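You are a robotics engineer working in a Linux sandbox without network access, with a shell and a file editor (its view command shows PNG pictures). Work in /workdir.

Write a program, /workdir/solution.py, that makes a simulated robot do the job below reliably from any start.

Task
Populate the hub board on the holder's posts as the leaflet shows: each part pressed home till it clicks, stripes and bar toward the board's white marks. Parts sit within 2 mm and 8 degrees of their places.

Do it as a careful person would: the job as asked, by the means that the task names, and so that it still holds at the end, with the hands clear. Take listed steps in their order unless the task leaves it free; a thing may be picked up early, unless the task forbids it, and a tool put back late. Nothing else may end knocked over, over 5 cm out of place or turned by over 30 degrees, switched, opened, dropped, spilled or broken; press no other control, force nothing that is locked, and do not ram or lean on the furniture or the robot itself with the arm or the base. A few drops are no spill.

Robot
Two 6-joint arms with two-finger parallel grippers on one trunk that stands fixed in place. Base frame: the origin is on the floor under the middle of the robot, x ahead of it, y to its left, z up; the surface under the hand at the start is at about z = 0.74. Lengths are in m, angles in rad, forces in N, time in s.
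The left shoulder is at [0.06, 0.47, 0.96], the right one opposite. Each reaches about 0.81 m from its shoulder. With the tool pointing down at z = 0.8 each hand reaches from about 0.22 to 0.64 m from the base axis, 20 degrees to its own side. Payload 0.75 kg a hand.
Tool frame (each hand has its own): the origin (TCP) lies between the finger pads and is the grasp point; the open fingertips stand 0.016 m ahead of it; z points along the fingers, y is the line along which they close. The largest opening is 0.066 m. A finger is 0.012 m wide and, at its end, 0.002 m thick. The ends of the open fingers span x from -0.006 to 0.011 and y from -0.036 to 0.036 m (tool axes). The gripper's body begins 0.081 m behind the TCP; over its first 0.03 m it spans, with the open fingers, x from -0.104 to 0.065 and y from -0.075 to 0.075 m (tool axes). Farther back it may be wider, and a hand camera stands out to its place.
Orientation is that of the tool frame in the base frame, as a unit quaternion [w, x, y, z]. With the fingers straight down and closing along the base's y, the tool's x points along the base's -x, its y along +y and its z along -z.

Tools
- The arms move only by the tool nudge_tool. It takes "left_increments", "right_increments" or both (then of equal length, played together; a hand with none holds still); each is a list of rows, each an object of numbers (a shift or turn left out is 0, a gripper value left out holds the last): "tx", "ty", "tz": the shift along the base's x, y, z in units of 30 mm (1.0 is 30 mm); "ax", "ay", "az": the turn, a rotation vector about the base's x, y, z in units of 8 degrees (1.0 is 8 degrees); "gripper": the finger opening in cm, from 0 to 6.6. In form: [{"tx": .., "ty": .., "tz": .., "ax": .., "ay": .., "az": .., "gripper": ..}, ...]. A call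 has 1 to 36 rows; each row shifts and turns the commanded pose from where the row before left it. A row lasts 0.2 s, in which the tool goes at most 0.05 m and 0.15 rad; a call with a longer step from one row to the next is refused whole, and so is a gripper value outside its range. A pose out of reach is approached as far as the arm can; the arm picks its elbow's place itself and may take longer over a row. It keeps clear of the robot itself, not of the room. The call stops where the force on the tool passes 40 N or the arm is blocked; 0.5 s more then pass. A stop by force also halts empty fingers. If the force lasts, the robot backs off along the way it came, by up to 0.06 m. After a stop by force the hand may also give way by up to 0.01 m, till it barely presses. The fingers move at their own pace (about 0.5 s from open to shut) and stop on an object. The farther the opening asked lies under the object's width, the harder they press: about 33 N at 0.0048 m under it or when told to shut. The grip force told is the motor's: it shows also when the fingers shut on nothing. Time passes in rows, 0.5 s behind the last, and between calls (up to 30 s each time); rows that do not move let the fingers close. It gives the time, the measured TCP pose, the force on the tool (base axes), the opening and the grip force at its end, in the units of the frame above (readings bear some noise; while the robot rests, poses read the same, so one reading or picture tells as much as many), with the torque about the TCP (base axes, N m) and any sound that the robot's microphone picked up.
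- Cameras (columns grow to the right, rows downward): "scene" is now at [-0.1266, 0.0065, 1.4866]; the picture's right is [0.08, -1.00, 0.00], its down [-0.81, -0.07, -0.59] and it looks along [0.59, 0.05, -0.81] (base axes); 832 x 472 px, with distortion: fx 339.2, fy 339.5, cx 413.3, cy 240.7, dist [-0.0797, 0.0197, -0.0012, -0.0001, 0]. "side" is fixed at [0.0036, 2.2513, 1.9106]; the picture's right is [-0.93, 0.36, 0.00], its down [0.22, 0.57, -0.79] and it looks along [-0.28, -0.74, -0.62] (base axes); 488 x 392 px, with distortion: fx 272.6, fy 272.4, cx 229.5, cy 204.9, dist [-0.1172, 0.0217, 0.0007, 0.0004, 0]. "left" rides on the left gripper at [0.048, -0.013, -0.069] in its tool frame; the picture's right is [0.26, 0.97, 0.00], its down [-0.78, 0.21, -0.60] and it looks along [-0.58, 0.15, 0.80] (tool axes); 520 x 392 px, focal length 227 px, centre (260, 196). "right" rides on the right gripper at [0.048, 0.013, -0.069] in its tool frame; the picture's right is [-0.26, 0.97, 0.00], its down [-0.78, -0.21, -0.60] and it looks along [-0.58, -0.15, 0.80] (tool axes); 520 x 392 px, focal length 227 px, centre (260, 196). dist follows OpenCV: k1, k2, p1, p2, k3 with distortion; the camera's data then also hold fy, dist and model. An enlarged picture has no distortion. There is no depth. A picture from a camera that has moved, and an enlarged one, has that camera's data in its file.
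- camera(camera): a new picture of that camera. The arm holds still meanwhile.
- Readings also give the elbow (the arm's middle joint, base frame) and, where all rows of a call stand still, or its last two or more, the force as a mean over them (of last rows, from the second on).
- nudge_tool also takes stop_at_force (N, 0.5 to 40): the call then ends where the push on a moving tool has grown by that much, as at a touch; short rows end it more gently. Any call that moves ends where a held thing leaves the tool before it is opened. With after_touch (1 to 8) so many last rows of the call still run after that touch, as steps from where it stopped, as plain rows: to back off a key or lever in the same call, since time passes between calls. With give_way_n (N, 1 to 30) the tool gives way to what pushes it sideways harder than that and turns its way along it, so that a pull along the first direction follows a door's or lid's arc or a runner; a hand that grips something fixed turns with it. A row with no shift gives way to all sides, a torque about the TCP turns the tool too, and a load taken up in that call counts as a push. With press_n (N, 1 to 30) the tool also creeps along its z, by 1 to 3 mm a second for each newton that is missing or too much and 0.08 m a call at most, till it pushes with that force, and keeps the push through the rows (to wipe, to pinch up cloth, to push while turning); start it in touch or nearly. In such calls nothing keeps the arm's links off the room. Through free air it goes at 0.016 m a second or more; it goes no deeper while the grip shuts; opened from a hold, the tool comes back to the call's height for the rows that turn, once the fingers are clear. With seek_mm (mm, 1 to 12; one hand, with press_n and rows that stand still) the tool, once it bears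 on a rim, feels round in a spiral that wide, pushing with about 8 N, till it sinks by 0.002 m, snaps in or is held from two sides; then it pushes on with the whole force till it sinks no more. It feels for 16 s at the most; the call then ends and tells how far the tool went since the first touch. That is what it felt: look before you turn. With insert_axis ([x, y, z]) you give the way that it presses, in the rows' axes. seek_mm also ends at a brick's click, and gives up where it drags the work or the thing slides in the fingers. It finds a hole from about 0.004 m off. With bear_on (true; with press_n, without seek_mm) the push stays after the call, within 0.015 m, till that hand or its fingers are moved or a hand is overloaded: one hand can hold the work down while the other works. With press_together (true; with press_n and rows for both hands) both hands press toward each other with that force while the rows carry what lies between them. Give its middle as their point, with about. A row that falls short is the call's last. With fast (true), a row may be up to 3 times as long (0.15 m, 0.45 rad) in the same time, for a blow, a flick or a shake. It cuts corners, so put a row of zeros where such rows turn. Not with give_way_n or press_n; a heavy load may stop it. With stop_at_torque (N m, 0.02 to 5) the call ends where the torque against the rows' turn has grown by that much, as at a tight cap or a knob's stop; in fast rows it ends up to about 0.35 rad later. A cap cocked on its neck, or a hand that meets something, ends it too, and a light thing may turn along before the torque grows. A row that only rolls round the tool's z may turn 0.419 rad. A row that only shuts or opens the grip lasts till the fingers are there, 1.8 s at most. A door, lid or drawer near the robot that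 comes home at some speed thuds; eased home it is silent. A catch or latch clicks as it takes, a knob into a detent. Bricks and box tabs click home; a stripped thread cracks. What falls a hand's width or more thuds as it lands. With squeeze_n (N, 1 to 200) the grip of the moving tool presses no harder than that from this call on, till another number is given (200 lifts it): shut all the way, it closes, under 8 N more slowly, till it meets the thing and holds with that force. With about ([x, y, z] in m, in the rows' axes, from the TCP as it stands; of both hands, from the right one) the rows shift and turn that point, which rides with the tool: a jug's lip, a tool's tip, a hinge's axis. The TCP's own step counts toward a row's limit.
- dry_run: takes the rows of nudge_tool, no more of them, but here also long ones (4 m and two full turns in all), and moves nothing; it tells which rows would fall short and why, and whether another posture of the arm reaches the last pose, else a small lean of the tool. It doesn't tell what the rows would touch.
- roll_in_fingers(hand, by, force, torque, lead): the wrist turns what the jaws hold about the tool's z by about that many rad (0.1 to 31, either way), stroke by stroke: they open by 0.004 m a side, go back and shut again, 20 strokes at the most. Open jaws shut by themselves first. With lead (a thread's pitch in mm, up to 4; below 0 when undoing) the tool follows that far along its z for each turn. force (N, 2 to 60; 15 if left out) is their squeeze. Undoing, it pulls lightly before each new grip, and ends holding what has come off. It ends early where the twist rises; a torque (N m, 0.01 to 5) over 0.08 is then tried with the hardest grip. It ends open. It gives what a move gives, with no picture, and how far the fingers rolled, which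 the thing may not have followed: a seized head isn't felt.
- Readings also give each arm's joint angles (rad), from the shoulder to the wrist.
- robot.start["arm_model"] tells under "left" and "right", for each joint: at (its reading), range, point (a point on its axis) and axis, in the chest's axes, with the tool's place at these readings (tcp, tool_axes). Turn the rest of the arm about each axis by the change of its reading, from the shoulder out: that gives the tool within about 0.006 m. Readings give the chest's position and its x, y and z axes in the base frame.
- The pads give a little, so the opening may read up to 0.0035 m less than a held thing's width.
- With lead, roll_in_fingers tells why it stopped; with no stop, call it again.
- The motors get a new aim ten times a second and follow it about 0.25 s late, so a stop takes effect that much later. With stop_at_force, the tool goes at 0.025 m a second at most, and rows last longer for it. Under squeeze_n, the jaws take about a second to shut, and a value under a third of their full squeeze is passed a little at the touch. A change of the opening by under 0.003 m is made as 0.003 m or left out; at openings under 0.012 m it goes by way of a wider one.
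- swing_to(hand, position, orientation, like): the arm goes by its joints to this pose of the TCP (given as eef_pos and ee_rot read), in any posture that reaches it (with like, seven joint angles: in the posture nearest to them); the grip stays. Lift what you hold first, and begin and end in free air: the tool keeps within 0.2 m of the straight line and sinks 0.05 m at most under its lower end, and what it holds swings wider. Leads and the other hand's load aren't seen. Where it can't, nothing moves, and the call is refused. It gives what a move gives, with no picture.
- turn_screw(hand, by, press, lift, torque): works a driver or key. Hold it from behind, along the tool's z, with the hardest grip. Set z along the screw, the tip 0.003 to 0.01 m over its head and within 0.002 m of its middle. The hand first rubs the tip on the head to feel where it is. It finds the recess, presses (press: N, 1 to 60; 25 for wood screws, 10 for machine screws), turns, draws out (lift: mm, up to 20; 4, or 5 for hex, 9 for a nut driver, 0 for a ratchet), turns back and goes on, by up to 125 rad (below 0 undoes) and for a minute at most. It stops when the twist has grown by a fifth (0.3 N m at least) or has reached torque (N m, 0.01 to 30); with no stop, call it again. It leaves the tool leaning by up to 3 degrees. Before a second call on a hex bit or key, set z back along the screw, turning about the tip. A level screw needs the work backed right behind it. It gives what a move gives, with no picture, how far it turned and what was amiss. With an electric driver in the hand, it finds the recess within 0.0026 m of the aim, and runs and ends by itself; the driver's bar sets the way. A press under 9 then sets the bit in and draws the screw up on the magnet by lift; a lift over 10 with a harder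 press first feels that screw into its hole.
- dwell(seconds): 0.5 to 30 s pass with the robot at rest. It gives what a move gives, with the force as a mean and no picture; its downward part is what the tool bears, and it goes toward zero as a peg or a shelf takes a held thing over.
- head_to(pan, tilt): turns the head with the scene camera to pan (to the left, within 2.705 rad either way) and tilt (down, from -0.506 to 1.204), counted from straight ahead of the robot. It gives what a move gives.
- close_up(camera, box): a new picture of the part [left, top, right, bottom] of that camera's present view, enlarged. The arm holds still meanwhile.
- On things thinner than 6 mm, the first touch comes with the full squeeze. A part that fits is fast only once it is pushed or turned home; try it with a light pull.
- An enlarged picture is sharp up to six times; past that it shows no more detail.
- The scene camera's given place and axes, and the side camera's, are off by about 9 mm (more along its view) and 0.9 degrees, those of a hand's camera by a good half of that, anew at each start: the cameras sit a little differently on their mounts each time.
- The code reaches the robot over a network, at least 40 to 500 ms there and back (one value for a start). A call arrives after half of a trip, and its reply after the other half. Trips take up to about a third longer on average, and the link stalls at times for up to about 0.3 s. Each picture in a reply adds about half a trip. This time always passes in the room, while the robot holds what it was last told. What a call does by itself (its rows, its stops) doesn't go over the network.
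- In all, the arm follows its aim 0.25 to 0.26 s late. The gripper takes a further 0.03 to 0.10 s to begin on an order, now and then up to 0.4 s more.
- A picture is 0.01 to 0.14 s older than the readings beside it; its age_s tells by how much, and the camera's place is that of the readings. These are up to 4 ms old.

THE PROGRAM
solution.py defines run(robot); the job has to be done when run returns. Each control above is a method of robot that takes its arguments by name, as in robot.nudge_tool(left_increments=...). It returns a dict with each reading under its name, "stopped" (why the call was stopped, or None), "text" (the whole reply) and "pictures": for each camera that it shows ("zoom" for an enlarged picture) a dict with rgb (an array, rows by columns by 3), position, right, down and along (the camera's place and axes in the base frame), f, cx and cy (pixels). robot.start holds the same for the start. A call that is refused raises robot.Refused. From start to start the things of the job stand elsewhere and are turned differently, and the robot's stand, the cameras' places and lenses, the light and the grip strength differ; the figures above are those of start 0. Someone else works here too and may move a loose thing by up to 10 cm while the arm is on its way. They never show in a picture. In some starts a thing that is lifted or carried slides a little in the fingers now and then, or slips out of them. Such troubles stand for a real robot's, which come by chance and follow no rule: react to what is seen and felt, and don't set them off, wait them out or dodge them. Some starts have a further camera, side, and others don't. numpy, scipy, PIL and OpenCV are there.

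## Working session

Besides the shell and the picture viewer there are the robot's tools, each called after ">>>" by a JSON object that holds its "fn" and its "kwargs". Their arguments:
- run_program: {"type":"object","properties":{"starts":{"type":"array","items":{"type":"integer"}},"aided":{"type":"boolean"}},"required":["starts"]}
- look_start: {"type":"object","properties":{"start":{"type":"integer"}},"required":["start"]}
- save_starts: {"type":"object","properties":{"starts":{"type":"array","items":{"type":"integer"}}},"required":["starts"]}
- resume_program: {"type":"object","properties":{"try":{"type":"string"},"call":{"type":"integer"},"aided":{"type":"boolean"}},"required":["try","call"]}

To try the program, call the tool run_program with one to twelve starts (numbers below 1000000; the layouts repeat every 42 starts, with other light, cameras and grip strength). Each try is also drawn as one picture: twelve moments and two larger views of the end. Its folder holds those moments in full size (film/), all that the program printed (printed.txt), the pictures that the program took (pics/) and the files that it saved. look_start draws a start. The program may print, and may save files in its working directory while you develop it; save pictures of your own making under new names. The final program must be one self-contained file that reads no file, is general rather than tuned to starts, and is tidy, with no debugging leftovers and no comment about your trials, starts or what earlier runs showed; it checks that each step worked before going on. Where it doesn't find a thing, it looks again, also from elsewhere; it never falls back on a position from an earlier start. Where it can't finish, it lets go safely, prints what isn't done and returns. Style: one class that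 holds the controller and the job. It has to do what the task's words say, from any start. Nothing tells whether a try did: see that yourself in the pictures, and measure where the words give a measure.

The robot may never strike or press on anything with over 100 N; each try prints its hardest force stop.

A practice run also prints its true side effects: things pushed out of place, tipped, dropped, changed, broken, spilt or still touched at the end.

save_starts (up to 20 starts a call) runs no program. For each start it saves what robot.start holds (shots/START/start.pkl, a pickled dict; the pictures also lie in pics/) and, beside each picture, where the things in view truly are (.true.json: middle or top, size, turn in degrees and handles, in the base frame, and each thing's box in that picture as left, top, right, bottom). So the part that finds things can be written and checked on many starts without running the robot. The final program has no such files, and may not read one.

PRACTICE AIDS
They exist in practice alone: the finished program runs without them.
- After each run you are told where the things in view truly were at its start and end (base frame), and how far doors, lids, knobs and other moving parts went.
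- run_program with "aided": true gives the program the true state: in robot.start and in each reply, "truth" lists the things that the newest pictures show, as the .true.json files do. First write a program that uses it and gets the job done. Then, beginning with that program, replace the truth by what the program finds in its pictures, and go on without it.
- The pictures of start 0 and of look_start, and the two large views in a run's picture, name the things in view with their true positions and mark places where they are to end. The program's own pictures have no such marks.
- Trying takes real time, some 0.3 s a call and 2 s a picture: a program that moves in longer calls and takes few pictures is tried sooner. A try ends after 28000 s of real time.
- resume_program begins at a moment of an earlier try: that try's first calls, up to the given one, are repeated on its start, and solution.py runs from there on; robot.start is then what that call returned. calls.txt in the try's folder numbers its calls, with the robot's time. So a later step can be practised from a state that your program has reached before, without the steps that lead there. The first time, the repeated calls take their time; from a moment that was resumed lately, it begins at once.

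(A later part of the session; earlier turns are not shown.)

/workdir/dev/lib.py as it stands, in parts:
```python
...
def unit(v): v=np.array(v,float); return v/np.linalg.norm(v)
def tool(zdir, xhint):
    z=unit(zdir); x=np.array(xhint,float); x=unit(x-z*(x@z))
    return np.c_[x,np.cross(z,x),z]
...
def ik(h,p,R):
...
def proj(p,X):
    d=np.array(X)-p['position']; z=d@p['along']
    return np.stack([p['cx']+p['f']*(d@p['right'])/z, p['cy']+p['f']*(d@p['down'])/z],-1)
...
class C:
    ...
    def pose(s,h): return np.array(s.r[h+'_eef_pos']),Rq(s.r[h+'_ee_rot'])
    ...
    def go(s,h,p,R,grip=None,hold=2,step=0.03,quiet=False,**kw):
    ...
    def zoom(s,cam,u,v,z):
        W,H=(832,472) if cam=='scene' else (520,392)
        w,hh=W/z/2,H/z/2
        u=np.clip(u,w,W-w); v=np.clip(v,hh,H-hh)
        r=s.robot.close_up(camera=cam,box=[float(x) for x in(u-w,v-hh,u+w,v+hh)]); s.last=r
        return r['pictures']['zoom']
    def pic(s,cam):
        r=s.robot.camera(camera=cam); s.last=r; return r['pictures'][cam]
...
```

>>> {"fn": "run_program", "kwargs": {"starts": [0]}}

```text
start 0: the program ran to its end; ended at 173 s after 67 calls; force stops 0; side effects: none; picture: runs/011_start0/film.png
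truly, at the start (base frame, m): large hub board middle [0.516, 0.145, 0.769], turned -90.0 degrees; upright usb socket middle [0.322, 0.211, 0.753], turned -118.0 degrees; small capacitor middle [0.329, -0.122, 0.754], turned 101.0 degrees; square usb socket middle [0.297, 0.115, 0.755], turned -147.0 degrees; box fuse middle [0.344, 0.031, 0.752], turned -138.0 degrees; small capacitor middle [0.536, -0.104, 0.754], turned -45.0 degrees; large capacitor middle [0.326, -0.052, 0.756], turned 38.0 degrees; upright usb socket middle [0.32, -0.006, 0.753], turned 173.0 degrees; tall crystal middle [0.322, -0.084, 0.752], turned -12.0 degrees; small capacitor middle [0.308, 0.068, 0.754], turned 59.0 degrees; upright usb socket middle [0.477, -0.134, 0.753], turned -34.0 degrees; power jack middle [0.358, 0.077, 0.755], turned 143.0 degrees; chip module middle [0.259, -0.167, 0.746], turned 103.0 degrees; small capacitor middle [0.52, -0.248, 0.744], turned -148.0 degrees; box fuse middle [0.441, 0.141, 0.752], turned -164.0 degrees; choke coil middle [0.549, -0.161, 0.756], turned 37.0 degrees
truly, at the end (base frame, m): large hub board middle [0.516, 0.145, 0.769], turned -90.0 degrees; upright usb socket middle [0.322, 0.211, 0.753], turned -118.0 degrees; small capacitor middle [0.329, -0.122, 0.754], turned 101.0 degrees; square usb socket middle [0.297, 0.115, 0.755], turned -147.0 degrees; small capacitor middle [0.536, -0.104, 0.754], turned -45.0 degrees; large capacitor middle [0.326, -0.052, 0.756], turned 38.0 degrees; upright usb socket middle [0.32, -0.006, 0.753], turned 173.0 degrees; upright usb socket middle [0.477, -0.134, 0.753], turned -34.0 degrees; box fuse middle [0.444, -0.233, 0.744], turned -1.0 degrees; power jack middle [0.358, 0.077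, 0.755], turned 143.0 degrees; chip module middle [0.259, -0.167, 0.746], turned 103.0 degrees; small capacitor middle [0.52, -0.248, 0.744], turned -148.0 degrees; box fuse middle [0.441, 0.141, 0.752], turned -164.0 degrees; choke coil middle [0.549, -0.161, 0.756], turned 37.0 degrees; upright usb socket middle [0.286, -0.234, 0.747], turned -9.0 degrees; board holder middle [0.471, -0.005, 0.761], turned -90.0 degrees
[ 1.0055  0.7875  1.351  -1.0211  0.588   1.8853]
```

```bash
cd /workdir; cat runs/011_start0/o.txt | tr -s ' '
```

```text
arrive 6.3 [0. 0. 0. 0. 0. 0.] [ 0.1 -5.6 20.5 -13.7 2.6 14. ] [-1.8 4.9 -2.9]
dwell 7.5 [0. 0. 0. 0. 0. 0.] [ -0.2 -5.6 20.4 -14.5 0.7 15.1] [-1.7 4.6 -2.8]
dwell 8.8 [0. 0. 0. 0. 0. 0.] [ -0.1 -5.1 19.1 -13.4 1.1 13.8] [-1.6 4.4 -2.7]
dwell 10.0 [0. 0. 0. 0. 0. 0.] [ 0.8 -5.4 19.4 -13.4 1.8 14.4] [-2. 4.2 -2.6]
dwell 11.2 [0. 0. 0. 0. 0. 0.] [ 1. -4.9 18.4 -12.7 2.2 13.8] [-2. 4. -2.6]
dwell 12.5 [0. 0. 0. 0. 0. 0.] [ 0.5 -5.2 19.3 -14.4 -0.2 15.9] [-1.9 3.9 -2.6]
dwell 13.7 [0. 0. 0. 0. 0. 0.] [ 0.7 -4.7 18.3 -13.8 0.2 15.3] [-1.9 3.7 -2.6]
dwell5 19.4 [0. 0. 0. 0. 0. 0.] [ -0.2 -4.5 18.7 -15.4 -3.3 15.1] [-1.6 3.5 -2.7]
dwell5 25.2 [0. 0. 0. 0. 0. 0.] [ 0.6 -3. 18. -21. -2.6 20.6] [-1.5 3.2 -2.9]
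dwell5 31.0 [0. 0. 0. 0. 0. 0.] [ 0.7 -2.2 17.5 -21.5 -2.7 21.2] [-1.5 3.1 -3.2]
zero 31.9 [0. 0. 0. 0. 0. 0.] [ 0.9 -2.2 18.6 -23. -3.2 23.2] [-1.7 3.2 -3.5]
zero 32.9 [0. 0. 0. 0. 0. 0.] [ 0.9 -2.2 18.6 -23. -3.2 23.2] [-1.7 3.2 -3.5]
zero 33.8 [0. 0. 0. 0. 0. 0.] [ 0.9 -2. 18.7 -23.3 -3.3 23.6] [-1.7 3.2 -3.6]
zero 34.9 [0. 0. 0. 0. 0. 0.] [ 1.3 -1.3 16.9 -21. -0.7 20.7] [-1.7 3.2 -3.6]
zero 35.8 [0. 0. 0. 0. 0. 0.] [ 1.2 -1.2 17. -21.4 -1.7 19.2] [-1.7 3.1 -3.7]
zero 36.7 [0. 0. 0. 0. 0. 0.] [ 1.2 -1.2 17. -21.4 -1.7 19.2] [-1.7 3.1 -3.7]
zero 37.7 [0. 0. 0. 0. 0. 0.] [ 1.2 -1. 17.1 -21.7 -1.8 19.5] [-1.7 3.1 -3.8]
zero 38.6 [0. 0. 0. 0. 0. 0.] [ 1.2 -1. 17.1 -21.7 -1.8 19.5] [-1.7 3.1 -3.8]
zero10 41.4 [0. 0. 0. 0. 0. 0.] [ 0.8 -0.5 15.4 -15.5 -1.2 15.5] [-1.7 3.1 -4. ]
zero10 44.1 [0. 0. 0. 0. 0. 0.] [ 0.8 0.8 13.2 -14.3 -0.8 14.1] [-1.5 2.8 -4.1]
zero10 46.9 [0. 0. 0. 0. 0. 0.] [ 0.8 1. 13.2 -14.6 -0.9 14.4] [-1.5 2.8 -4.2]
zero10 49.6 [0. 0. 0. 0. 0. 0.] [ 0.8 1.4 13.2 -15.1 -1.1 15.1] [-1.5 2.8 -4.4]
tiny 50.5 [-0. -0. 0.1 -0. -0. 0. ] [ 0.8 1.4 13.2 -15.1 -1.1 15.1] [-1.5 2.8 -4.4]
tiny 51.5 [-0. -0.1 0.1 -0.1 -0. 0.1] [ 0.8 1.4 13.2 -15.1 -1.1 15.1] [-1.5 2.8 -4.4]
tiny 52.4 [-0. -0.1 0.2 -0.1 -0.1 0.1] [ 0.8 1.6 13.2 -15.4 -1.2 15.4] [-1.5 2.8 -4.5]
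tiny 53.4 [-0. -0.1 0.2 -0.1 -0.1 0.1] [ 0.8 1.6 13.2 -15.4 -1.2 15.4] [-1.5 2.8 -4.5]
tiny 54.3 [-0.1 -0.1 0.3 -0.2 -0.1 0.2] [ 0.8 1.8 13.2 -15.6 -1.3 15.7] [-1.5 2.8 -4.6]
tiny 55.2 [-0.1 -0.2 0.3 -0.2 -0.1 0.2] [ 0.8 1.8 13.2 -15.6 -1.3 15.7] [-1.5 2.8 -4.6]
tiny 56.2 [-0.1 -0.2 0.4 -0.2 -0.1 0.2] [ 0.8 1.8 13.2 -15.6 -1.3 15.7] [-1.5 2.8 -4.6]
tiny 57.1 [-0.1 -0.2 0.4 -0.3 -0.2 0.2] [ 0.6 2.1 12.9 -15.7 -1.4 15.6] [-1.4 2.8 -4.7]
tiny 58.1 [-0.1 -0.2 0.5 -0.3 -0.2 0.3] [ 0.8 2. 13.2 -15.9 -1.4 16. ] [-1.5 2.8 -4.7]
tiny 59.1 [-0.1 -0.3 0.5 -0.3 -0.2 0.3] [ 0.8 2. 13.2 -15.9 -1.4 16. ] [-1.5 2.8 -4.7]
.2mm 60.1 [-0.3 -0.8 1.5 -0.9 -0.6 0.9] [ 0.8 2.2 13.2 -16.1 -1.5 16.3] [-1.5 2.8 -4.8]
.2mm 61.0 [-0.5 -1.3 2.6 -1.6 -1. 1.6] [ 1.2 2.9 11.5 -13.9 1.1 13.5] [-1.5 2.8 -4.8]
.2mm 62.0 [-0.7 -1.8 3.6 -2.2 -1.5 2.2] [ 1.2 2.9 11.5 -13.9 1.1 13.5] [-1.5 2.8 -4.8]
.2mm 63.0 [-1. -2.3 4.6 -2.8 -1.9 2.8] [ 0.3 1.4 15.5 -19. -4.4 19.8] [-1.5 2.9 -4.9]
.2mm 63.9 [-1.2 -2.8 5.6 -3.5 -2.3 3.4] [ 0.7 2.3 13.8 -17. -1.9 17.2] [-1.5 2.9 -5. ]
.2mm 64.9 [-1.4 -3.3 6.6 -4.1 -2.7 4. ] [ 0.7 2.1 14.6 -17.8 -2.2 18.2] [-1.6 3. -5.1]
.2mm 65.9 [-1.6 -3.8 7.6 -4.7 -3.1 4.7] [ 0.6 2. 15.1 -18.4 -2.5 18.9] [-1.6 3.1 -5.2]
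.2mm 66.8 [-1.8 -4.3 8.6 -5.4 -3.6 5.3] [ 0.5 1.6 15.6 -18.4 -2.6 18.9] [-1.6 3.2 -5.1]
.2mm 67.8 [-2. -4.8 9.7 -6. -4. 5.9] [ 0.3 1.6 19. -18.7 -2.4 21.9] [-2. 4.2 -6.3]
.2mm 68.7 [-2.2 -5.3 10.7 -6.6 -4.4 6.5] [ 0.3 1.8 19. -19. -2.5 22.2] [-2. 4.2 -6.4]
-.5mm 69.8 [-1.7 -4.1 8.1 -5. -3.3 5. ] [ 0.2 1.6 19.5 -19.3 -2.7 22.5] [-2. 4.3 -6.4]
-.5mm 70.7 [-1.2 -2.8 5.6 -3.5 -2.3 3.4] [ 0.3 1.8 19. -19. -2.5 22.2] [-2. 4.2 -6.4]
-.5mm 71.7 [-0.6 -1.5 3.1 -1.9 -1.3 1.9] [ 0.3 1.8 19. -19. -2.5 22.2] [-2. 4.2 -6.4]
-.5mm 72.7 [-0.1 -0.3 0.5 -0.3 -0.2 0.3] [ 0.4 1.7 19.3 -19.2 -2.5 22.6] [-2.1 4.2 -6.4]
-.5mm 73.7 [ 0.4 1. -2. 1.3 0.8 -1.2] [ 0.4 1.9 18.5 -18.4 -2.2 21.6] [-2. 4.1 -6.3]
-.5mm 74.6 [ 0.9 2.3 -4.6 2.8 1.9 -2.8] [ 0.5 1.9 15.1 -15. -3. 16.2] [-1.8 3.1 -5.4]
-.5mm 75.5 [ 1.5 3.6 -7.2 4.4 2.9 -4.3] [ 0. 1.2 16.1 -16.2 -5.3 17.7] [-1.7 3. -5.2]
-.5mm 76.5 [ 2. 4.9 -9.7 6. 4. -5.9] [ -0.5 1.5 11.9 -11.2 -2.8 13.2] [-1.1 2.7 -4.3]
-.5mm 77.4 [ 2.5 6.1 -12.3 7.5 5.1 -7.4] [ 0.3 2. 11.1 -15.5 -1.6 17.1] [-1. 2.4 -4. ]
-.5mm 78.3 [ 3. 7.4 -14.9 9.1 6.1 -9. ] [ 0.1 1.8 7.5 -11.4 -1.6 12.4] [-0.6 1.6 -2.9]
slow down 85.1 [ 3. 13.2 -14.7 1.5 3. 0.2] [ 0.5 6. 5.1 -13.7 -1.4 17.3] [-0.5 1.3 -4.4]
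slow down 91.8 [ 3. 19. -14.5 -6.1 -0.1 9.3] [ 1.7 12.9 2. -21.1 0.5 26.9] [-0.4 1.1 -7. ]
slow down 98.6 [ 3. 24.9 -14.5 -13.7 -3.2 18.4] [ 2.2 20. -0.3 -26.4 0.2 33.2] [ -0.4 1. -10.1]
slow down 105.3 [ 3. 30.8 -14.6 -21.3 -6.1 27.6] [ 1.7 23.3 1.3 -34.7 -6.9 41.8] [ -0.4 0.5 -12. ]
slow down 112.1 [ 3. 36.8 -14.8 -29. -9. 36.7] [ 2.6 30. -0.7 -40. -6. 50.3] [ -0.6 0.5 -15. ]
slow down 118.8 [ 3. 42.8 -15.1 -36.6 -11.9 45.8] [ 3.2 35.5 -0.5 -47.5 -8.2 59.6] [ -0.9 0.4 -17.8]
slow up 125.6 [ 3. 36.8 -14.8 -29. -9. 36.7] [ 2.8 36.8 1. -48.3 -12.1 57.9] [ -1.2 0.4 -19.1]
slow up 132.3 [ 3. 30.8 -14.6 -21.3 -6.1 27.6] [ 2.5 36.3 2.7 -44.2 -12.5 52.4] [ -1.6 0.9 -19.7]
slow up 139.1 [ 3. 24.9 -14.5 -13.7 -3.2 18.4] [ 3.4 36. 0.7 -34.6 -8.6 40.8] [ -2.2 0.9 -19.6]
slow up 145.9 [ 3. 19. -14.5 -6.1 -0.1 9.3] [ 3.5 34.9 -0.8 -26.9 -5.2 34.5] [ -2.3 1.1 -19. ]
slow up 152.7 [ 3. 13.2 -14.7 1.5 3. 0.2] [ 4.1 32.5 0.6 -22.3 -1.5 27.2] [ -2.8 1.7 -18.4]
slow up 159.4 [ 3. 7.4 -14.9 9.1 6.1 -9. ] [ 3.6 28.5 2.2 -15.1 -0.1 17.4] [ -3. 2.2 -17.1]
slow up 166.2 [ 3. 1.7 -15.3 16.6 9.4 -18.1] [ 3.5 24.8 2.8 -13.4 2.1 9.8] [ -2.8 2.4 -15.2]
slow up 173.0 [ 3. -3.9 -15.7 24.2 12.7 -27.2] [ 4.2 20.8 1.1 -9.3 7.6 7.6] [ -2.6 2.3 -12.5]
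```

```bash
cd /workdir; cat > solution.py <<'EOF'
import sys; sys.path.insert(0,'/workdir/dev')
from lib import *
def run(robot):
    c=C(robot); S=[]
    D=tool([0,0,-1],[-1,0,0])
    c.go('left',[0.35,0.43,1.0],D,quiet=True)
    h='right'; p=np.array([0.36,-0.33,1.0]); c.go(h,p,D,quiet=True)
    robot.head_to(pan=-0.4,tilt=0.8); sc=c.pic('scene')
    p=np.array([0.33,0.0,1.02]); v=unit(p-sc['position']); z=unit(np.cross([0,0,1],v))
    for name,xh,g in(('side',np.cross(v,z),1.0),('top',v,1.0),('top',v,0.0),('top',v,6.6),('side2',-np.cross(v,z),0.0)):
        R=tool(z,xh); 
        ok=c.go(h,p,R,grip=g,hold=5)
        if not ok: continue
        pm,Rm=c.pose(h)
        u,w=proj(sc,pm-0.09*z); a=c.zoom('scene',u,w,2.6); u,w=proj(sc,pm-0.03*z); b=c.zoom('scene',u,w,6)
        own=c.zoom(h,260,190,3)
        S.append((name,g,pm,Rm,c.r[h+'_finger_gap'],a,b,own))
    pickle.dump(S,open('log.pkl','wb'))
EOF
python3 - <<'EOF'
import sys; sys.path.insert(0,'/workdir/dev')
from lib import *
p=np.array([0.33,0.0,1.02]); v=unit(p-[-.12,-.03,1.5]); z=unit(np.cross([0,0,1],v))
for xh in(np.cross(v,z),v,-np.cross(v,z)): print(ik('right',p,tool(z,xh)))
EOF
```

```text
[0.7628 0.3763 1.9111 2.0729 1.0661 1.5387]
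None
[ 0.7628  0.3763  1.9111  2.0729  1.0661 -1.6029]
```

```bash
cd /workdir; ls; ls dev tmp; cat dev/lib.py
```

```text
dev
pics
runs
shots
solution.py
start0
tmp
dev:
__pycache__
board.py
lib.py

tmp:
a.png
cal0.pkl
cal1.py
cal10.pkl
cal13.pkl
cal2.py
cal3.py
cal4.py
dist.py
foamL.npy
foamR.npy
m.png
m1.png
mont.py
mos.pkl
rect.py
rect2.py
rect3.py
rect4.py
steps.npy
steps.py
x.npy
x2.npy
import numpy as np, pickle, os, sys, time, json, cv2
from scipy.spatial.transform import Rotation as Rot
np.set_printoptions(precision=4,suppress=True,linewidth=160)
def Rq(q): return Rot.from_quat([q[1],q[2],q[3],q[0]]).as_matrix()
def rv(w): return Rot.from_rotvec(w).as_matrix()
def lg(R): return Rot.from_matrix(R).as_rotvec()
def Rx(a): return rv([a,0,0])
def Ry(a): return rv([0,a,0])
def Rz(a): return rv([0,0,a])
def unit(v): v=np.array(v,float); return v/np.linalg.norm(v)
def tool(zdir, xhint):
    z=unit(zdir); x=np.array(xhint,float); x=unit(x-z*(x@z))
    return np.c_[x,np.cross(z,x),z]
SH={'left':np.array([0.06,0.47,0.96]),'right':np.array([0.06,-0.47,0.96])}
SG={'left':np.array([-1,1,1,-1,1,-1.]),'right':np.ones(6)}
L1,L2,L3,OFF=0.3058,0.3000,0.1997,0.1961
LO=np.array([-3.054,-1.815,0.035,-3.054,-1.8326,-3.054]); HI=np.array([3.054,1.2217,3.107,3.054,2.199,3.054])
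def fk(h,q):
    q=np.array(q)*SG[h]
    A=Rz(q[0]); e=SH[h]+A@Ry(q[1]+OFF)@[0,0,L1]
    B=A@Ry(q[1]+q[2]); w=e+B@[0,0,L2]
    R=B@Rz(q[3])@Ry(q[4])@Rz(q[5])
    return w+L3*R[:,2],R
def ik(h,p,R):
    w=np.array(p)-L3*R[:,2]-SH[h]; d=np.linalg.norm(w)
    if d>L1+L2-0.002: return None
    q1=np.arctan2(w[1],w[0]); r=np.hypot(w[0],w[1]); th=np.arctan2(r,w[2])
    a=np.arccos((L1*L1+d*d-L2*L2)/(2*L1*d)); b=np.arccos((L2*L2+d*d-L1*L1)/(2*L2*d))
    q2=th-a-OFF; q3=th+b-q2
    M=(Rz(q1)@Ry(q2+q3)).T@R
    q5=np.arccos(np.clip(M[2,2],-1,1)); q4=np.arctan2(M[1,2],M[0,2]); q6=np.arctan2(M[2,1],-M[2,0])
    q=np.array([q1,q2,q3,q4,q5,q6])*SG[h]
    if (q<LO).any() or (q>HI).any(): return None
    return q
CAMP={'left':np.array([0.048,-0.013,-0.069]),'right':np.array([0.048,0.013,-0.069])}
def camR(h):
    s=1 if h=='left' else -1
    return tool([-0.58,0.15*s,0.80],[0.26*s,0.97,0])
def proj(p,X):
    d=np.array(X)-p['position']; z=d@p['along']
    return np.stack([p['cx']+p['f']*(d@p['right'])/z, p['cy']+p['f']*(d@p['down'])/z],-1)
def loadpic(fn):
    d=json.load(open(fn.replace('.png','.json'))); d={k:(np.array(v) if isinstance(v,list) else v) for k,v in d.items()}
    d['rgb']=cv2.imread(fn)[:,:,::-1].copy(); return d
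class C:
    def __init__(s,robot):
        s.robot=robot; s.r=robot.start
        s.cmd={h:s.pose(h) for h in('left','right')}
    def pose(s,h): return np.array(s.r[h+'_eef_pos']),Rq(s.r[h+'_ee_rot'])
    def q(s,h): return np.array(s.r[h+'_joint angles'])[[0,1,3,4,5,6]]
    def rows(s,h,poses):
        p0,R0=s.cmd[h]; out=[]
        for p,R in poses:
            out.append(dict(zip(('tx','ty','tz','ax','ay','az'),map(float,np.r_[(p-p0)/0.03,lg(R@R0.T)/np.radians(8)])))); p0,R0=p,R
        s.cmd[h]=(p0,R0); return out
    def go(s,h,p,R,grip=None,hold=2,step=0.03,quiet=False,**kw):
        p0,R0=s.cmd[h]; p=np.array(p,float)
        q0=ik(h,p0,R0); q1=ik(h,p,R)
        if q1 is None: print('UNREACHABLE',h,p); return False
        if q0 is None: q0=s.q(h)
        for n in range(1,200):
            P=[]
            for t in np.arange(1,n+1)/n:
                q=q0+(q1-q0)*t; pp,RR=fk(h,q); pl=p0+(p-p0)*t
                P.append((pl if ik(h,pl,RR) is not None else pp,RR))
            A=[(p0,R0)]+P
            if all(np.linalg.norm(a[0]-b[0])<=step and np.linalg.norm(lg(a[1]@b[1].T))<0.14 for a,b in zip(A,A[1:])): break
        rows=s.rows(h,P)+[{} for _ in range(hold)]
        if grip is not None: rows[0]['gripper']=grip
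        for i in range(0,len(rows),36):
            s.r=s.robot.nudge_tool(**{h+'_increments':rows[i:i+36]},**kw)
        if not quiet: s.rep(h)
        return True
    def rep(s,h):
        p,R=s.cmd[h]; pm,Rm=s.pose(h)
        print(h,'t',s.r['t'],'p',pm,'err mm',np.round((pm-p)*1e3,1),'deg',np.round(np.degrees(lg(Rm@R.T)),1),'F',s.r[h+'_force'],'gap',s.r[h+'_finger_gap'],s.r[h+'_grip_force'],s.r['stopped'] or '',{k:v for k,v in s.r.items() if 'sound' in k or 'hear' in k} or '')
    def lookpose(s,h,target,dist,along,xh,px=(260,110)):
        # tool pose so that target is seen at pixel px from direction 'along'
        Rc=camR(h); ray=Rc@unit([(px[0]-260)/227.4,(px[1]-196)/227.4,1])
        A=tool(ray,[1,0,0]); B=tool(along,xh); R=B@A.T
        return np.array(target)-dist*unit(along)-R@CAMP[h],R
    def zoom(s,cam,u,v,z):
        W,H=(832,472) if cam=='scene' else (520,392)
        w,hh=W/z/2,H/z/2
        u=np.clip(u,w,W-w); v=np.clip(v,hh,H-hh)
        r=s.robot.close_up(camera=cam,box=[float(x) for x in(u-w,v-hh,u+w,v+hh)]); s.last=r
        return r['pictures']['zoom']
    def pic(s,cam):
        r=s.robot.camera(camera=cam); s.last=r; return r['pictures'][cam]
if __name__=='__main__':
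    for st in (0,1,2):
        d=pickle.load(open(f'/workdir/shots/{st}/start.pkl','rb'))
        for h in SH:
            m=d['arm_model'][h]; q=np.array(m['at'])[[0,1,3,4,5,6]]
            p,R=fk(h,q); print(p-m['tcp'],lg(R@np.array(m['tool_axes'])), ik(h,p,R)-q)
            pic=d['pictures'][h]; Rt=Rq(d[h+'_ee_rot'])
            print(Rt.T@(pic['position']-d[h+'_eef_pos']),Rt.T@pic['right'],Rt.T@pic['along'],pic['f'],pic['cx'],pic['rgb'].shape)
        print({k:v for k,v in d['pictures']['scene'].items() if k!='rgb'},d['pictures']['scene']['rgb'].shape)
```

```bash
cd /workdir; cat dev/board.py; cat solution.py; cat tmp/cal2.py; cat tmp/mont.py
```

```text
from lib import *
from scipy.ndimage import map_coordinates
from scipy.optimize import least_squares
PINS={'fuse':[(-2.54,0),(2.54,0)],'scap':[(-1.75,0),(1.75,0)],'lcap':[(-2.5,0),(2.5,0)],'xtal':[(-2.44,0),(2.44,0)],'coil':[(-3.75,0),(3.75,0)],
 'usb':[(-6.5,0),(6.5,0),(-3.5,2),(-1,2),(1,2),(3.5,2)],'host':[(-5.4,0),(5.4,0),(-1.25,1.2),(1.25,1.2),(-1.25,3.4),(1.25,3.4)],'jack':[(-3.2,0),(3.2,0),(0,3.2)]}
SEATS=[('xtal',0,16)]+[(k,u,v) for k,v in(('fuse',-23),('scap',-4),('usb',-42)) for u in(-42,-14,14,42)]+[('lcap',-30,17),('coil',30,17),('host',-37,41),('jack',37,41)]
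HOLES=np.array([(u+a,v+b,0) for k,u,v in SEATS for a,b in PINS[k]])*1e-3
Rb=np.array([[0,1,0],[-1,0,0],[0,0,1.]])
def campose_board(p,tb,R0=None,t0=None):
    # camera pose in the world from dark holes
    Rc=np.c_[p['right'],p['down'],p['along']] if R0 is None else R0; tc=p['position'] if t0 is None else t0
    X=HOLES@Rb.T+tb
    g=p['rgb'][...,0].astype(np.float32); d=cv2.GaussianBlur(g,(0,0),3)-cv2.GaussianBlur(g,(0,0),1.2)
    def pr(x): 
        Y=(X-tc-x[3:])@(rv(x[:3])@Rc); return Y[:,:2]/Y[:,2:]*p['f']+[p['cx']-.5,p['cy']-.5]
    x=np.zeros(6); uv=pr(x); H,W=g.shape
    best=max(((map_coordinates(d,(uv+[a,b]).T[::-1],order=1).sum(),a,b) for a in range(-14,15) for b in range(-14,15))); uv=uv+best[1:]
    for rad in (3,2,2):
        I=[];U=[]
        for i,(u,v) in enumerate(np.round(uv).astype(int)):
            if not(6<u<W-6 and 6<v<H-6): continue
            w=d[v-rad:v+rad+1,u-rad:u+rad+1]; b,a=np.unravel_index(w.argmax(),w.shape); a+=u-rad; b+=v-rad
            if d[b,a]<12: continue
            I.append(i); U.append((a+(d[b,a-1]-d[b,a+1])/2/(d[b,a-1]+d[b,a+1]-2*d[b,a]-1e-6),b+(d[b-1,a]-d[b+1,a])/2/(d[b-1,a]+d[b+1,a]-2*d[b,a]-1e-6)))
        s=least_squares(lambda x:(pr(x)[I]-U).ravel(),x,loss='soft_l1',f_scale=0.3,x_scale=[.01]*3+[.001]*3); x=s.x; uv=pr(x)
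    return rv(x[:3])@Rc,tc+x[3:],len(I),np.median(np.abs(s.fun))
PINS['chip']=[(2.54*(i-3.5),s*7.62) for i in range(8) for s in(-1,1)]
FOAM={'L':[['fuse','usb','fuse'],['host','fuse','scap'],['usb','scap','fuse']],'R':[['fuse','coil','usb'],['jack','chip','scap'],['scap','usb','fuse']]}
FH={k:np.array([(40*(j-1)+a,42*(1-i)+b,0) for i in range(3) for j in range(3) for a,b in PINS[v[i][j]]])*1e-3 for k,v in FOAM.items()}
def spots(p,r):
    g=np.log(p['rgb'].astype(np.float32).sum(2)+20)
    k=cv2.getStructuringElement(cv2.MORPH_ELLIPSE,(2*int(2*r)+3,)*2)
    gs=cv2.GaussianBlur(g,(0,0),max(0.7,r*.45)); d=cv2.morphologyEx(gs,cv2.MORPH_CLOSE,k)-gs
    m=(d==cv2.dilate(d,np.ones((3,3))))&(d>0.22); m[:3]=m[-3:]=False; m[:,:3]=m[:,-3:]=False
    b,a=np.nonzero(m); c=d[b,a]
    return np.c_[a+.5+(d[b,a-1]-d[b,a+1])/2/(d[b,a-1]+d[b,a+1]-2*c-1e-6),b+.5+(d[b-1,a]-d[b+1,a])/2/(d[b-1,a]+d[b+1,a]-2*c-1e-6)]
from scipy.spatial import cKDTree
def locate(p,X,Rc=None,tc=None):
    if Rc is None: Rc=np.c_[p['right'],p['down'],p['along']]; tc=p['position']
    ctr=X.mean(0); U=spots(p,0.0007*p['f']/((ctr-tc)@Rc[:,2]))
    if len(U)<8: return None
    d=np.c_[(U-[p['cx'],p['cy']])/p['f'],np.ones(len(U))]@Rc.T; W=(tc+d*((ctr[2]-tc[2])/d[:,2:]))[:,:2]-ctr[:2]
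    W=W[np.hypot(*W.T)<.11]; hyp=[]
    if len(W)<8: return None
    for a in np.radians(np.arange(-9,10,1.5)):
        for s in np.arange(.82,1.19,.03):
            Y=(X-ctr)[:,:2]@Rz(a)[:2,:2].T*s; D=(W[:,None]-Y[None]).reshape(-1,2); D=D[np.abs(D).max(1)<.04]
            H=np.bincount((np.floor(D/.002).astype(int)+20)@[40,1],minlength=1600).reshape(40,40).astype(np.float32); H=cv2.blur(H,(2,2)); i=H.argmax()
            hyp.append((H.flat[i],Y+(np.array(divmod(i,40))-20)*.002))
    hyp.sort(key=lambda h:-h[0]); T=cKDTree(U); best=None
    def pr(x,X):
        Y=(X-tc-x[3:])@(rv(x[:3])@Rc); return Y[:,:2]/Y[:,2:]*p['f']+[p['cx'],p['cy']]
    K=np.array([[p['f'],0,p['cx']],[0,p['f'],p['cy']],[0,0,1]])
    for sc,Y in hyp[:25]:
        uv=pr(np.zeros(6),np.c_[Y+ctr[:2],X[:,2]]); r=lg(Rc.T); t=-Rc.T@tc
        for gate in(7,5,4,3,2,1.2,1.2):
            dd,ii=T.query(uv); ok=dd<gate
            if ok.sum()<8: break
            _,r,t=cv2.solvePnP(X[ok],U[ii[ok]],K,None,np.array(r,float).reshape(3,1),np.array(t,float).reshape(3,1),True); r=r.ravel(); t=t.ravel()
            uv=cv2.projectPoints(X,r,t,K,None)[0][:,0]
        else:
            s=np.exp(-dd**2/0.5).sum()
            if best is None or s>best[0]: best=(s,rv(r).T,-rv(r).T@t,X[ok],U[ii[ok]],np.sqrt(np.mean(dd[ok]**2)))
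    return best
import sys; sys.path.insert(0,'/workdir/dev')
from lib import *
def run(robot):
    c=C(robot); S=[]
    D=tool([0,0,-1],[-1,0,0])
    c.go('left',[0.35,0.43,1.0],D,quiet=True)
    h='right'; p=np.array([0.36,-0.33,1.0]); c.go(h,p,D,quiet=True)
    robot.head_to(pan=-0.4,tilt=0.8); sc=c.pic('scene')
    p=np.array([0.33,0.0,1.02]); v=unit(p-sc['position']); z=unit(np.cross([0,0,1],v))
    for name,xh,g in(('side',np.cross(v,z),1.0),('top',v,1.0),('top',v,0.0),('top',v,6.6),('side2',-np.cross(v,z),0.0)):
        R=tool(z,xh); 
        ok=c.go(h,p,R,grip=g,hold=5)
        if not ok: continue
        pm,Rm=c.pose(h)
        u,w=proj(sc,pm-0.09*z); a=c.zoom('scene',u,w,2.6); u,w=proj(sc,pm-0.03*z); b=c.zoom('scene',u,w,6)
        own=c.zoom(h,260,190,3)
        S.append((name,g,pm,Rm,c.r[h+'_finger_gap'],a,b,own))
    pickle.dump(S,open('log.pkl','wb'))
import sys; sys.path.insert(0,'dev')
from board import *
def chain(h,Q):
    Q=Q*SG[h]; n=len(Q)
    def RZ(a): c,s=np.cos(a),np.sin(a); o=np.zeros((n,3,3)); o[:,0,0]=o[:,1,1]=c; o[:,1,0]=s; o[:,0,1]=-s; o[:,2,2]=1; return o
    def RY(a): c,s=np.cos(a),np.sin(a); o=np.zeros((n,3,3)); o[:,0,0]=o[:,2,2]=c; o[:,2,0]=-s; o[:,0,2]=s; o[:,1,1]=1; return o
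    A=RZ(Q[:,0]); e=SH[h]+(A@RY(Q[:,1]+OFF))[:,:,2]*L1; B=A@RY(Q[:,1]+Q[:,2]); w=e+B[:,:,2]*L2; C=B@RZ(Q[:,3]); R=C@RY(Q[:,4])@RZ(Q[:,5])
    ax=np.stack([A[:,:,2],A[:,:,1],A[:,:,1],B[:,:,2],C[:,:,1],R[:,:,2]],1)*SG[h][None,:,None]
    org=np.stack([SH[h]+0*e,SH[h]+0*e,e,w,w,w],1)
    return w+L3*R[:,:,2],R,ax,org,e,w
def grav(h,Q,cx=-0.012):
    p,R,ax,org,e,w=chain(h,Q); tau=np.zeros((len(Q),6))
    for m,c,last in((0.79,SH[h]+.68*(e-SH[h]),1),(0.32,e+.35*(w-e),2),(0.41,e+.84*(w-e),2),(0.9,w+R@[cx,0,0.085],5)):
        t=np.einsum('njk,njk->nj',np.cross(c[:,None]-org,[0,0,-9.81*m]),ax); tau[:,:last+1]+=t[:,:last+1]
    return tau
D={}
for st in(0,10,13):
    L=[o for o in pickle.load(open(f'tmp/cal{st}.pkl','rb')) if len(o['X'])>=20]
    for h in SH:
        S=[o for o in L if o['h']==h]
        for o in S:
            p=o['pic']; o['Rc']=np.c_[p['right'],p['down'],p['along']]
            Rt=o['Rc']@tool([-0.5767,0.1524*(1 if h=='left' else -1),0.8026],[0.256*(1 if h=='left' else -1),0.9667,0]).T
            pt=p['position']-Rt@(np.array([0.0478,-0.0130 if h=='left' else 0.0130,-0.0692]))
            o['q']=ik(h,pt,Rt)
        S=[o for o in S if o['q'] is not None]; D[st,h]=S
def model(h,Q,x,use):
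    Qt=Q+x[:6]
    if 'g' in use: Qt=Qt+grav(h,Q)*x[12:18]
    if 's' in use: Qt=Qt+np.tanh(grav(h,Q)/0.05)*x[24:30]
    if 'e' in use: Qt=Qt+np.sin(Q)*x[30:36]+np.cos(Q)*x[36:42]
    p,R=chain(h,Qt)[:2]
    if 'b' in use: B=rv(x[18:21]); p=(p-SH[h])@B.T+SH[h]+x[21:24]; R=B@R
    s=1 if h=='left' else -1
    Rc=R@rv(x[6:9])@tool([-0.5767,0.1524*s,0.8026],[0.256*s,0.9667,0]); return Rc,p+R@(np.array([0.0478,-0.013*s,-0.0692])+x[9:12])
def resid(h,S,x,f,use):
    Rc,tc=model(h,np.array([o['q'] for o in S]),x,use)
    Rt=np.array([o['R'] for o in S]); tt=np.array([o['t']+f[o['tgt']] for o in S]); ctr=np.array([o['X'].mean(0)+f[o['tgt']] for o in S])
    loc=np.einsum('nji,nj->ni',Rt,ctr-tt); e=np.einsum('nij,nj->ni',Rc,loc)+tc-ctr
    return np.c_[e*1e3,np.degrees(Rot.from_matrix(Rc@Rt.transpose(0,2,1)).as_rotvec())]
if __name__=='__main__':
  for use in('','g','gs','gb','gsb','gsbe'):
    keys=list(D)
    def fun(y):
        f=np.r_[np.zeros(3),y[:6]].reshape(3,3); X=y[6:].reshape(len(keys),42)
        return np.concatenate([(resid(k[1],D[k],x,f,use)*[1,1,1,2,2,2]).ravel() for k,x in zip(keys,X)]+[X.ravel()*3])
    s=least_squares(fun,np.zeros(6+42*len(keys)),loss='soft_l1',f_scale=.5,max_nfev=12); y=s.x; f=np.r_[np.zeros(3),y[:6]].reshape(3,3)
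    print(repr(use),'foam',y[:6]*1e3)
    for k,x in zip(keys,y[6:].reshape(-1,42)):
        r=resid(k[1],D[k],x,f,use); print('  ',k,len(r),np.round(1.48*np.median(np.abs(r),0),2),end=' ')
        if use in('gs',): print('\n    off',np.round(x[:6]*1e3,1),'cam',np.round(x[6:12]*1e3,1),'g',np.round(x[12:18]*1e3,1),'s',np.round(x[24:30]*1e3,1),end='')
        print()
import sys,cv2,numpy as np
def mont(ims,cols,w=None,labels=None):
    if w: ims=[cv2.resize(i,(w,int(i.shape[0]*w/i.shape[1])),interpolation=cv2.INTER_AREA if w<i.shape[1] else cv2.INTER_CUBIC) for i in ims]
    H=max(i.shape[0] for i in ims); W=max(i.shape[1] for i in ims)
    rows=(len(ims)+cols-1)//cols
    out=np.zeros((rows*H,cols*W,3),np.uint8)
    for k,i in enumerate(ims):
        y,x=(k//cols)*H,(k%cols)*W
        out[y:y+i.shape[0],x:x+i.shape[1]]=i
        if labels: cv2.putText(out,labels[k],(x+3,y+14),0,0.45,(255,0,255),1)
    return out
if __name__=='__main__':
    cols=int(sys.argv[1]); w=int(sys.argv[2]); fs=sys.argv[3:]
    cv2.imwrite('/workdir/tmp/m.png',mont([cv2.imread(f) for f in fs],cols,w,[f.split('/')[-1][:-4] for f in fs]))
```

View /workdir/start0/pics/000_scene.png

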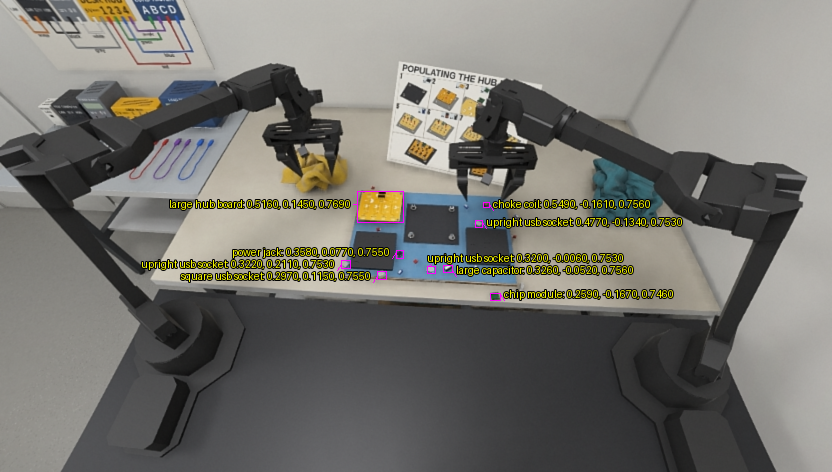

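```bash
cd /workdir; ls runs runs/007_start0 runs/007_start0/pics | head -150; cat shots/0/pics/000_scene.true.json | head -60
```

```text
runs:
004_start1
005_start0
006_start0
007_start0
008_start0
009_start0
010_start0
010_start10
010_start13
011_start0

runs/007_start0:
calls.txt
film
film.png
log.pkl
pics
printed.txt
solution.py

runs/007_start0/pics:
000_left.json
000_left.png
000_right.json
000_right.png
000_scene.json
000_scene.png
000_side.json
000_side.png
004_right.json
004_right.png
005_zoom.json
005_zoom.png
006_zoom.json
006_zoom.png
007_zoom.json
007_zoom.png
008_zoom.json
008_zoom.png
009_zoom.json
009_zoom.png
010_zoom.json
010_zoom.png
011_scene.json
011_scene.png
012_zoom.json
012_zoom.png
016_right.json
016_right.png
017_zoom.json
017_zoom.png
019_right.json
019_right.png
020_zoom.json
020_zoom.png
023_right.json
023_right.png
024_zoom.json
024_zoom.png
027_right.json
027_right.png
028_zoom.json
028_zoom.png
030_right.json
030_right.png
031_zoom.json
031_zoom.png
034_right.json
034_right.png
035_zoom.json
035_zoom.png
038_right.json
038_right.png
039_zoom.json
039_zoom.png
041_right.json
041_right.png
042_zoom.json
042_zoom.png
045_right.json
045_right.png
046_zoom.json
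046_zoom.png
049_right.json
049_right.png
050_zoom.json
050_zoom.png
053_right.json
053_right.png
054_zoom.json
054_zoom.png
056_right.json
056_right.png
057_zoom.json
057_zoom.png
062_left.json
062_left.png
063_zoom.json
063_zoom.png
065_left.json
065_left.png
066_zoom.json
066_zoom.png
069_left.json
069_left.png
070_zoom.json
070_zoom.png
073_left.json
073_left.png
074_zoom.json
074_zoom.png
076_left.json
076_left.png
077_zoom.json
077_zoom.png
080_left.json
080_left.png
081_zoom.json
081_zoom.png
{"time_s": 0.0, "things": [{"name": "large hub board", "centre": [0.516, 0.145, 0.769], "size": [0.12, 0.11, 0.01], "yaw": -90.0, "tilt": 0, "foot_top_z": [0.764, 0.774], "box": [357, 191, 403, 222]}, {"name": "upright usb socket", "centre": [0.322, 0.211, 0.753], "size": [0.014, 0.006, 0.019], "yaw": -118.0, "tilt": 91, "foot_top_z": [0.75, 0.757], "box": [341, 260, 350, 268]}, {"name": "small capacitor", "centre": [0.329, -0.122, 0.754], "size": [0.008, 0.008, 0.016], "yaw": 101.0, "tilt": 90, "foot_top_z": [0.749, 0.759]}, {"name": "square usb socket", "centre": [0.297, 0.115, 0.755], "size": [0.012, 0.011, 0.02], "yaw": -147.0, "tilt": 90, "foot_top_z": [0.75, 0.761], "box": [377, 271, 386, 279]}, {"name": "box fuse", "centre": [0.344, 0.031, 0.752], "size": [0.008, 0.004, 0.013], "yaw": -138.0, "tilt": 90, "foot_top_z": [0.75, 0.754]}, {"name": "small capacitor", "centre": [0.536, -0.104, 0.754], "size": [0.008, 0.008, 0.016], "yaw": -45.0, "tilt": 90, "foot_top_z": [0.749, 0.759]}, {"name": "large capacitor", "centre": [0.326, -0.052, 0.756], "size": [0.012, 0.012, 0.024], "yaw": 38.0, "tilt": 90, "foot_top_z": [0.749, 0.763], "box": [443, 265, 452, 272]}, {"name": "upright usb socket", "centre": [0.32, -0.006, 0.753], "size": [0.014, 0.006, 0.019], "yaw": 173.0, "tilt":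 90, "foot_top_z": [0.75, 0.756], "box": [427, 266, 435, 273]}, {"name": "tall crystal", "centre": [0.322, -0.084, 0.752], "size": [0.011, 0.005, 0.017], "yaw": -12.0, "tilt": 92, "foot_top_z": [0.75, 0.755]}, {"name": "small capacitor", "centre": [0.308, 0.068, 0.754], "size": [0.008, 0.008, 0.016], "yaw": 59.0, "tilt": 90, "foot_top_z": [0.749, 0.759]}, {"name": "upright usb socket", "centre": [0.477, -0.134, 0.753], "size": [0.014, 0.006, 0.019], "yaw": -34.0, "tilt": 90, "foot_top_z": [0.75, 0.756], "box": [475, 220, 482, 227]}, {"name": "power jack", "centre": [0.358, 0.077, 0.755], "size": [0.01, 0.01, 0.018], "yaw": 143.0, "tilt": 90, "foot_top_z": [0.75, 0.76], "box": [396, 250, 403, 258]}, {"name": "chip module", "centre": [0.259, -0.167, 0.746], "size": [0.022, 0.019, 0.011], "yaw": 103.0, "tilt": 180, "foot_top_z": [0.74, 0.751], "box": [490, 293, 500, 300]}, {"name": "small capacitor", "centre": [0.52, -0.248, 0.744], "size": [0.008, 0.008, 0.016], "yaw": -148.0, "tilt": 90, "foot_top_z": [0.74, 0.748]}, {"name": "box fuse", "centre": [0.441, 0.141, 0.752], "size": [0.008, 0.004, 0.013], "yaw": -164.0, "tilt": 90, "foot_top_z": [0.75, 0.754]}, {"name": "choke coil", "centre": [0.549, -0.161, 0.756], "size": [0.012, 0.012, 0.018], "yaw": 37.0, "tilt": 90, "foot_top_z": [0.749, 0.763], "box": [483, 202, 489, 207]}]}
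```

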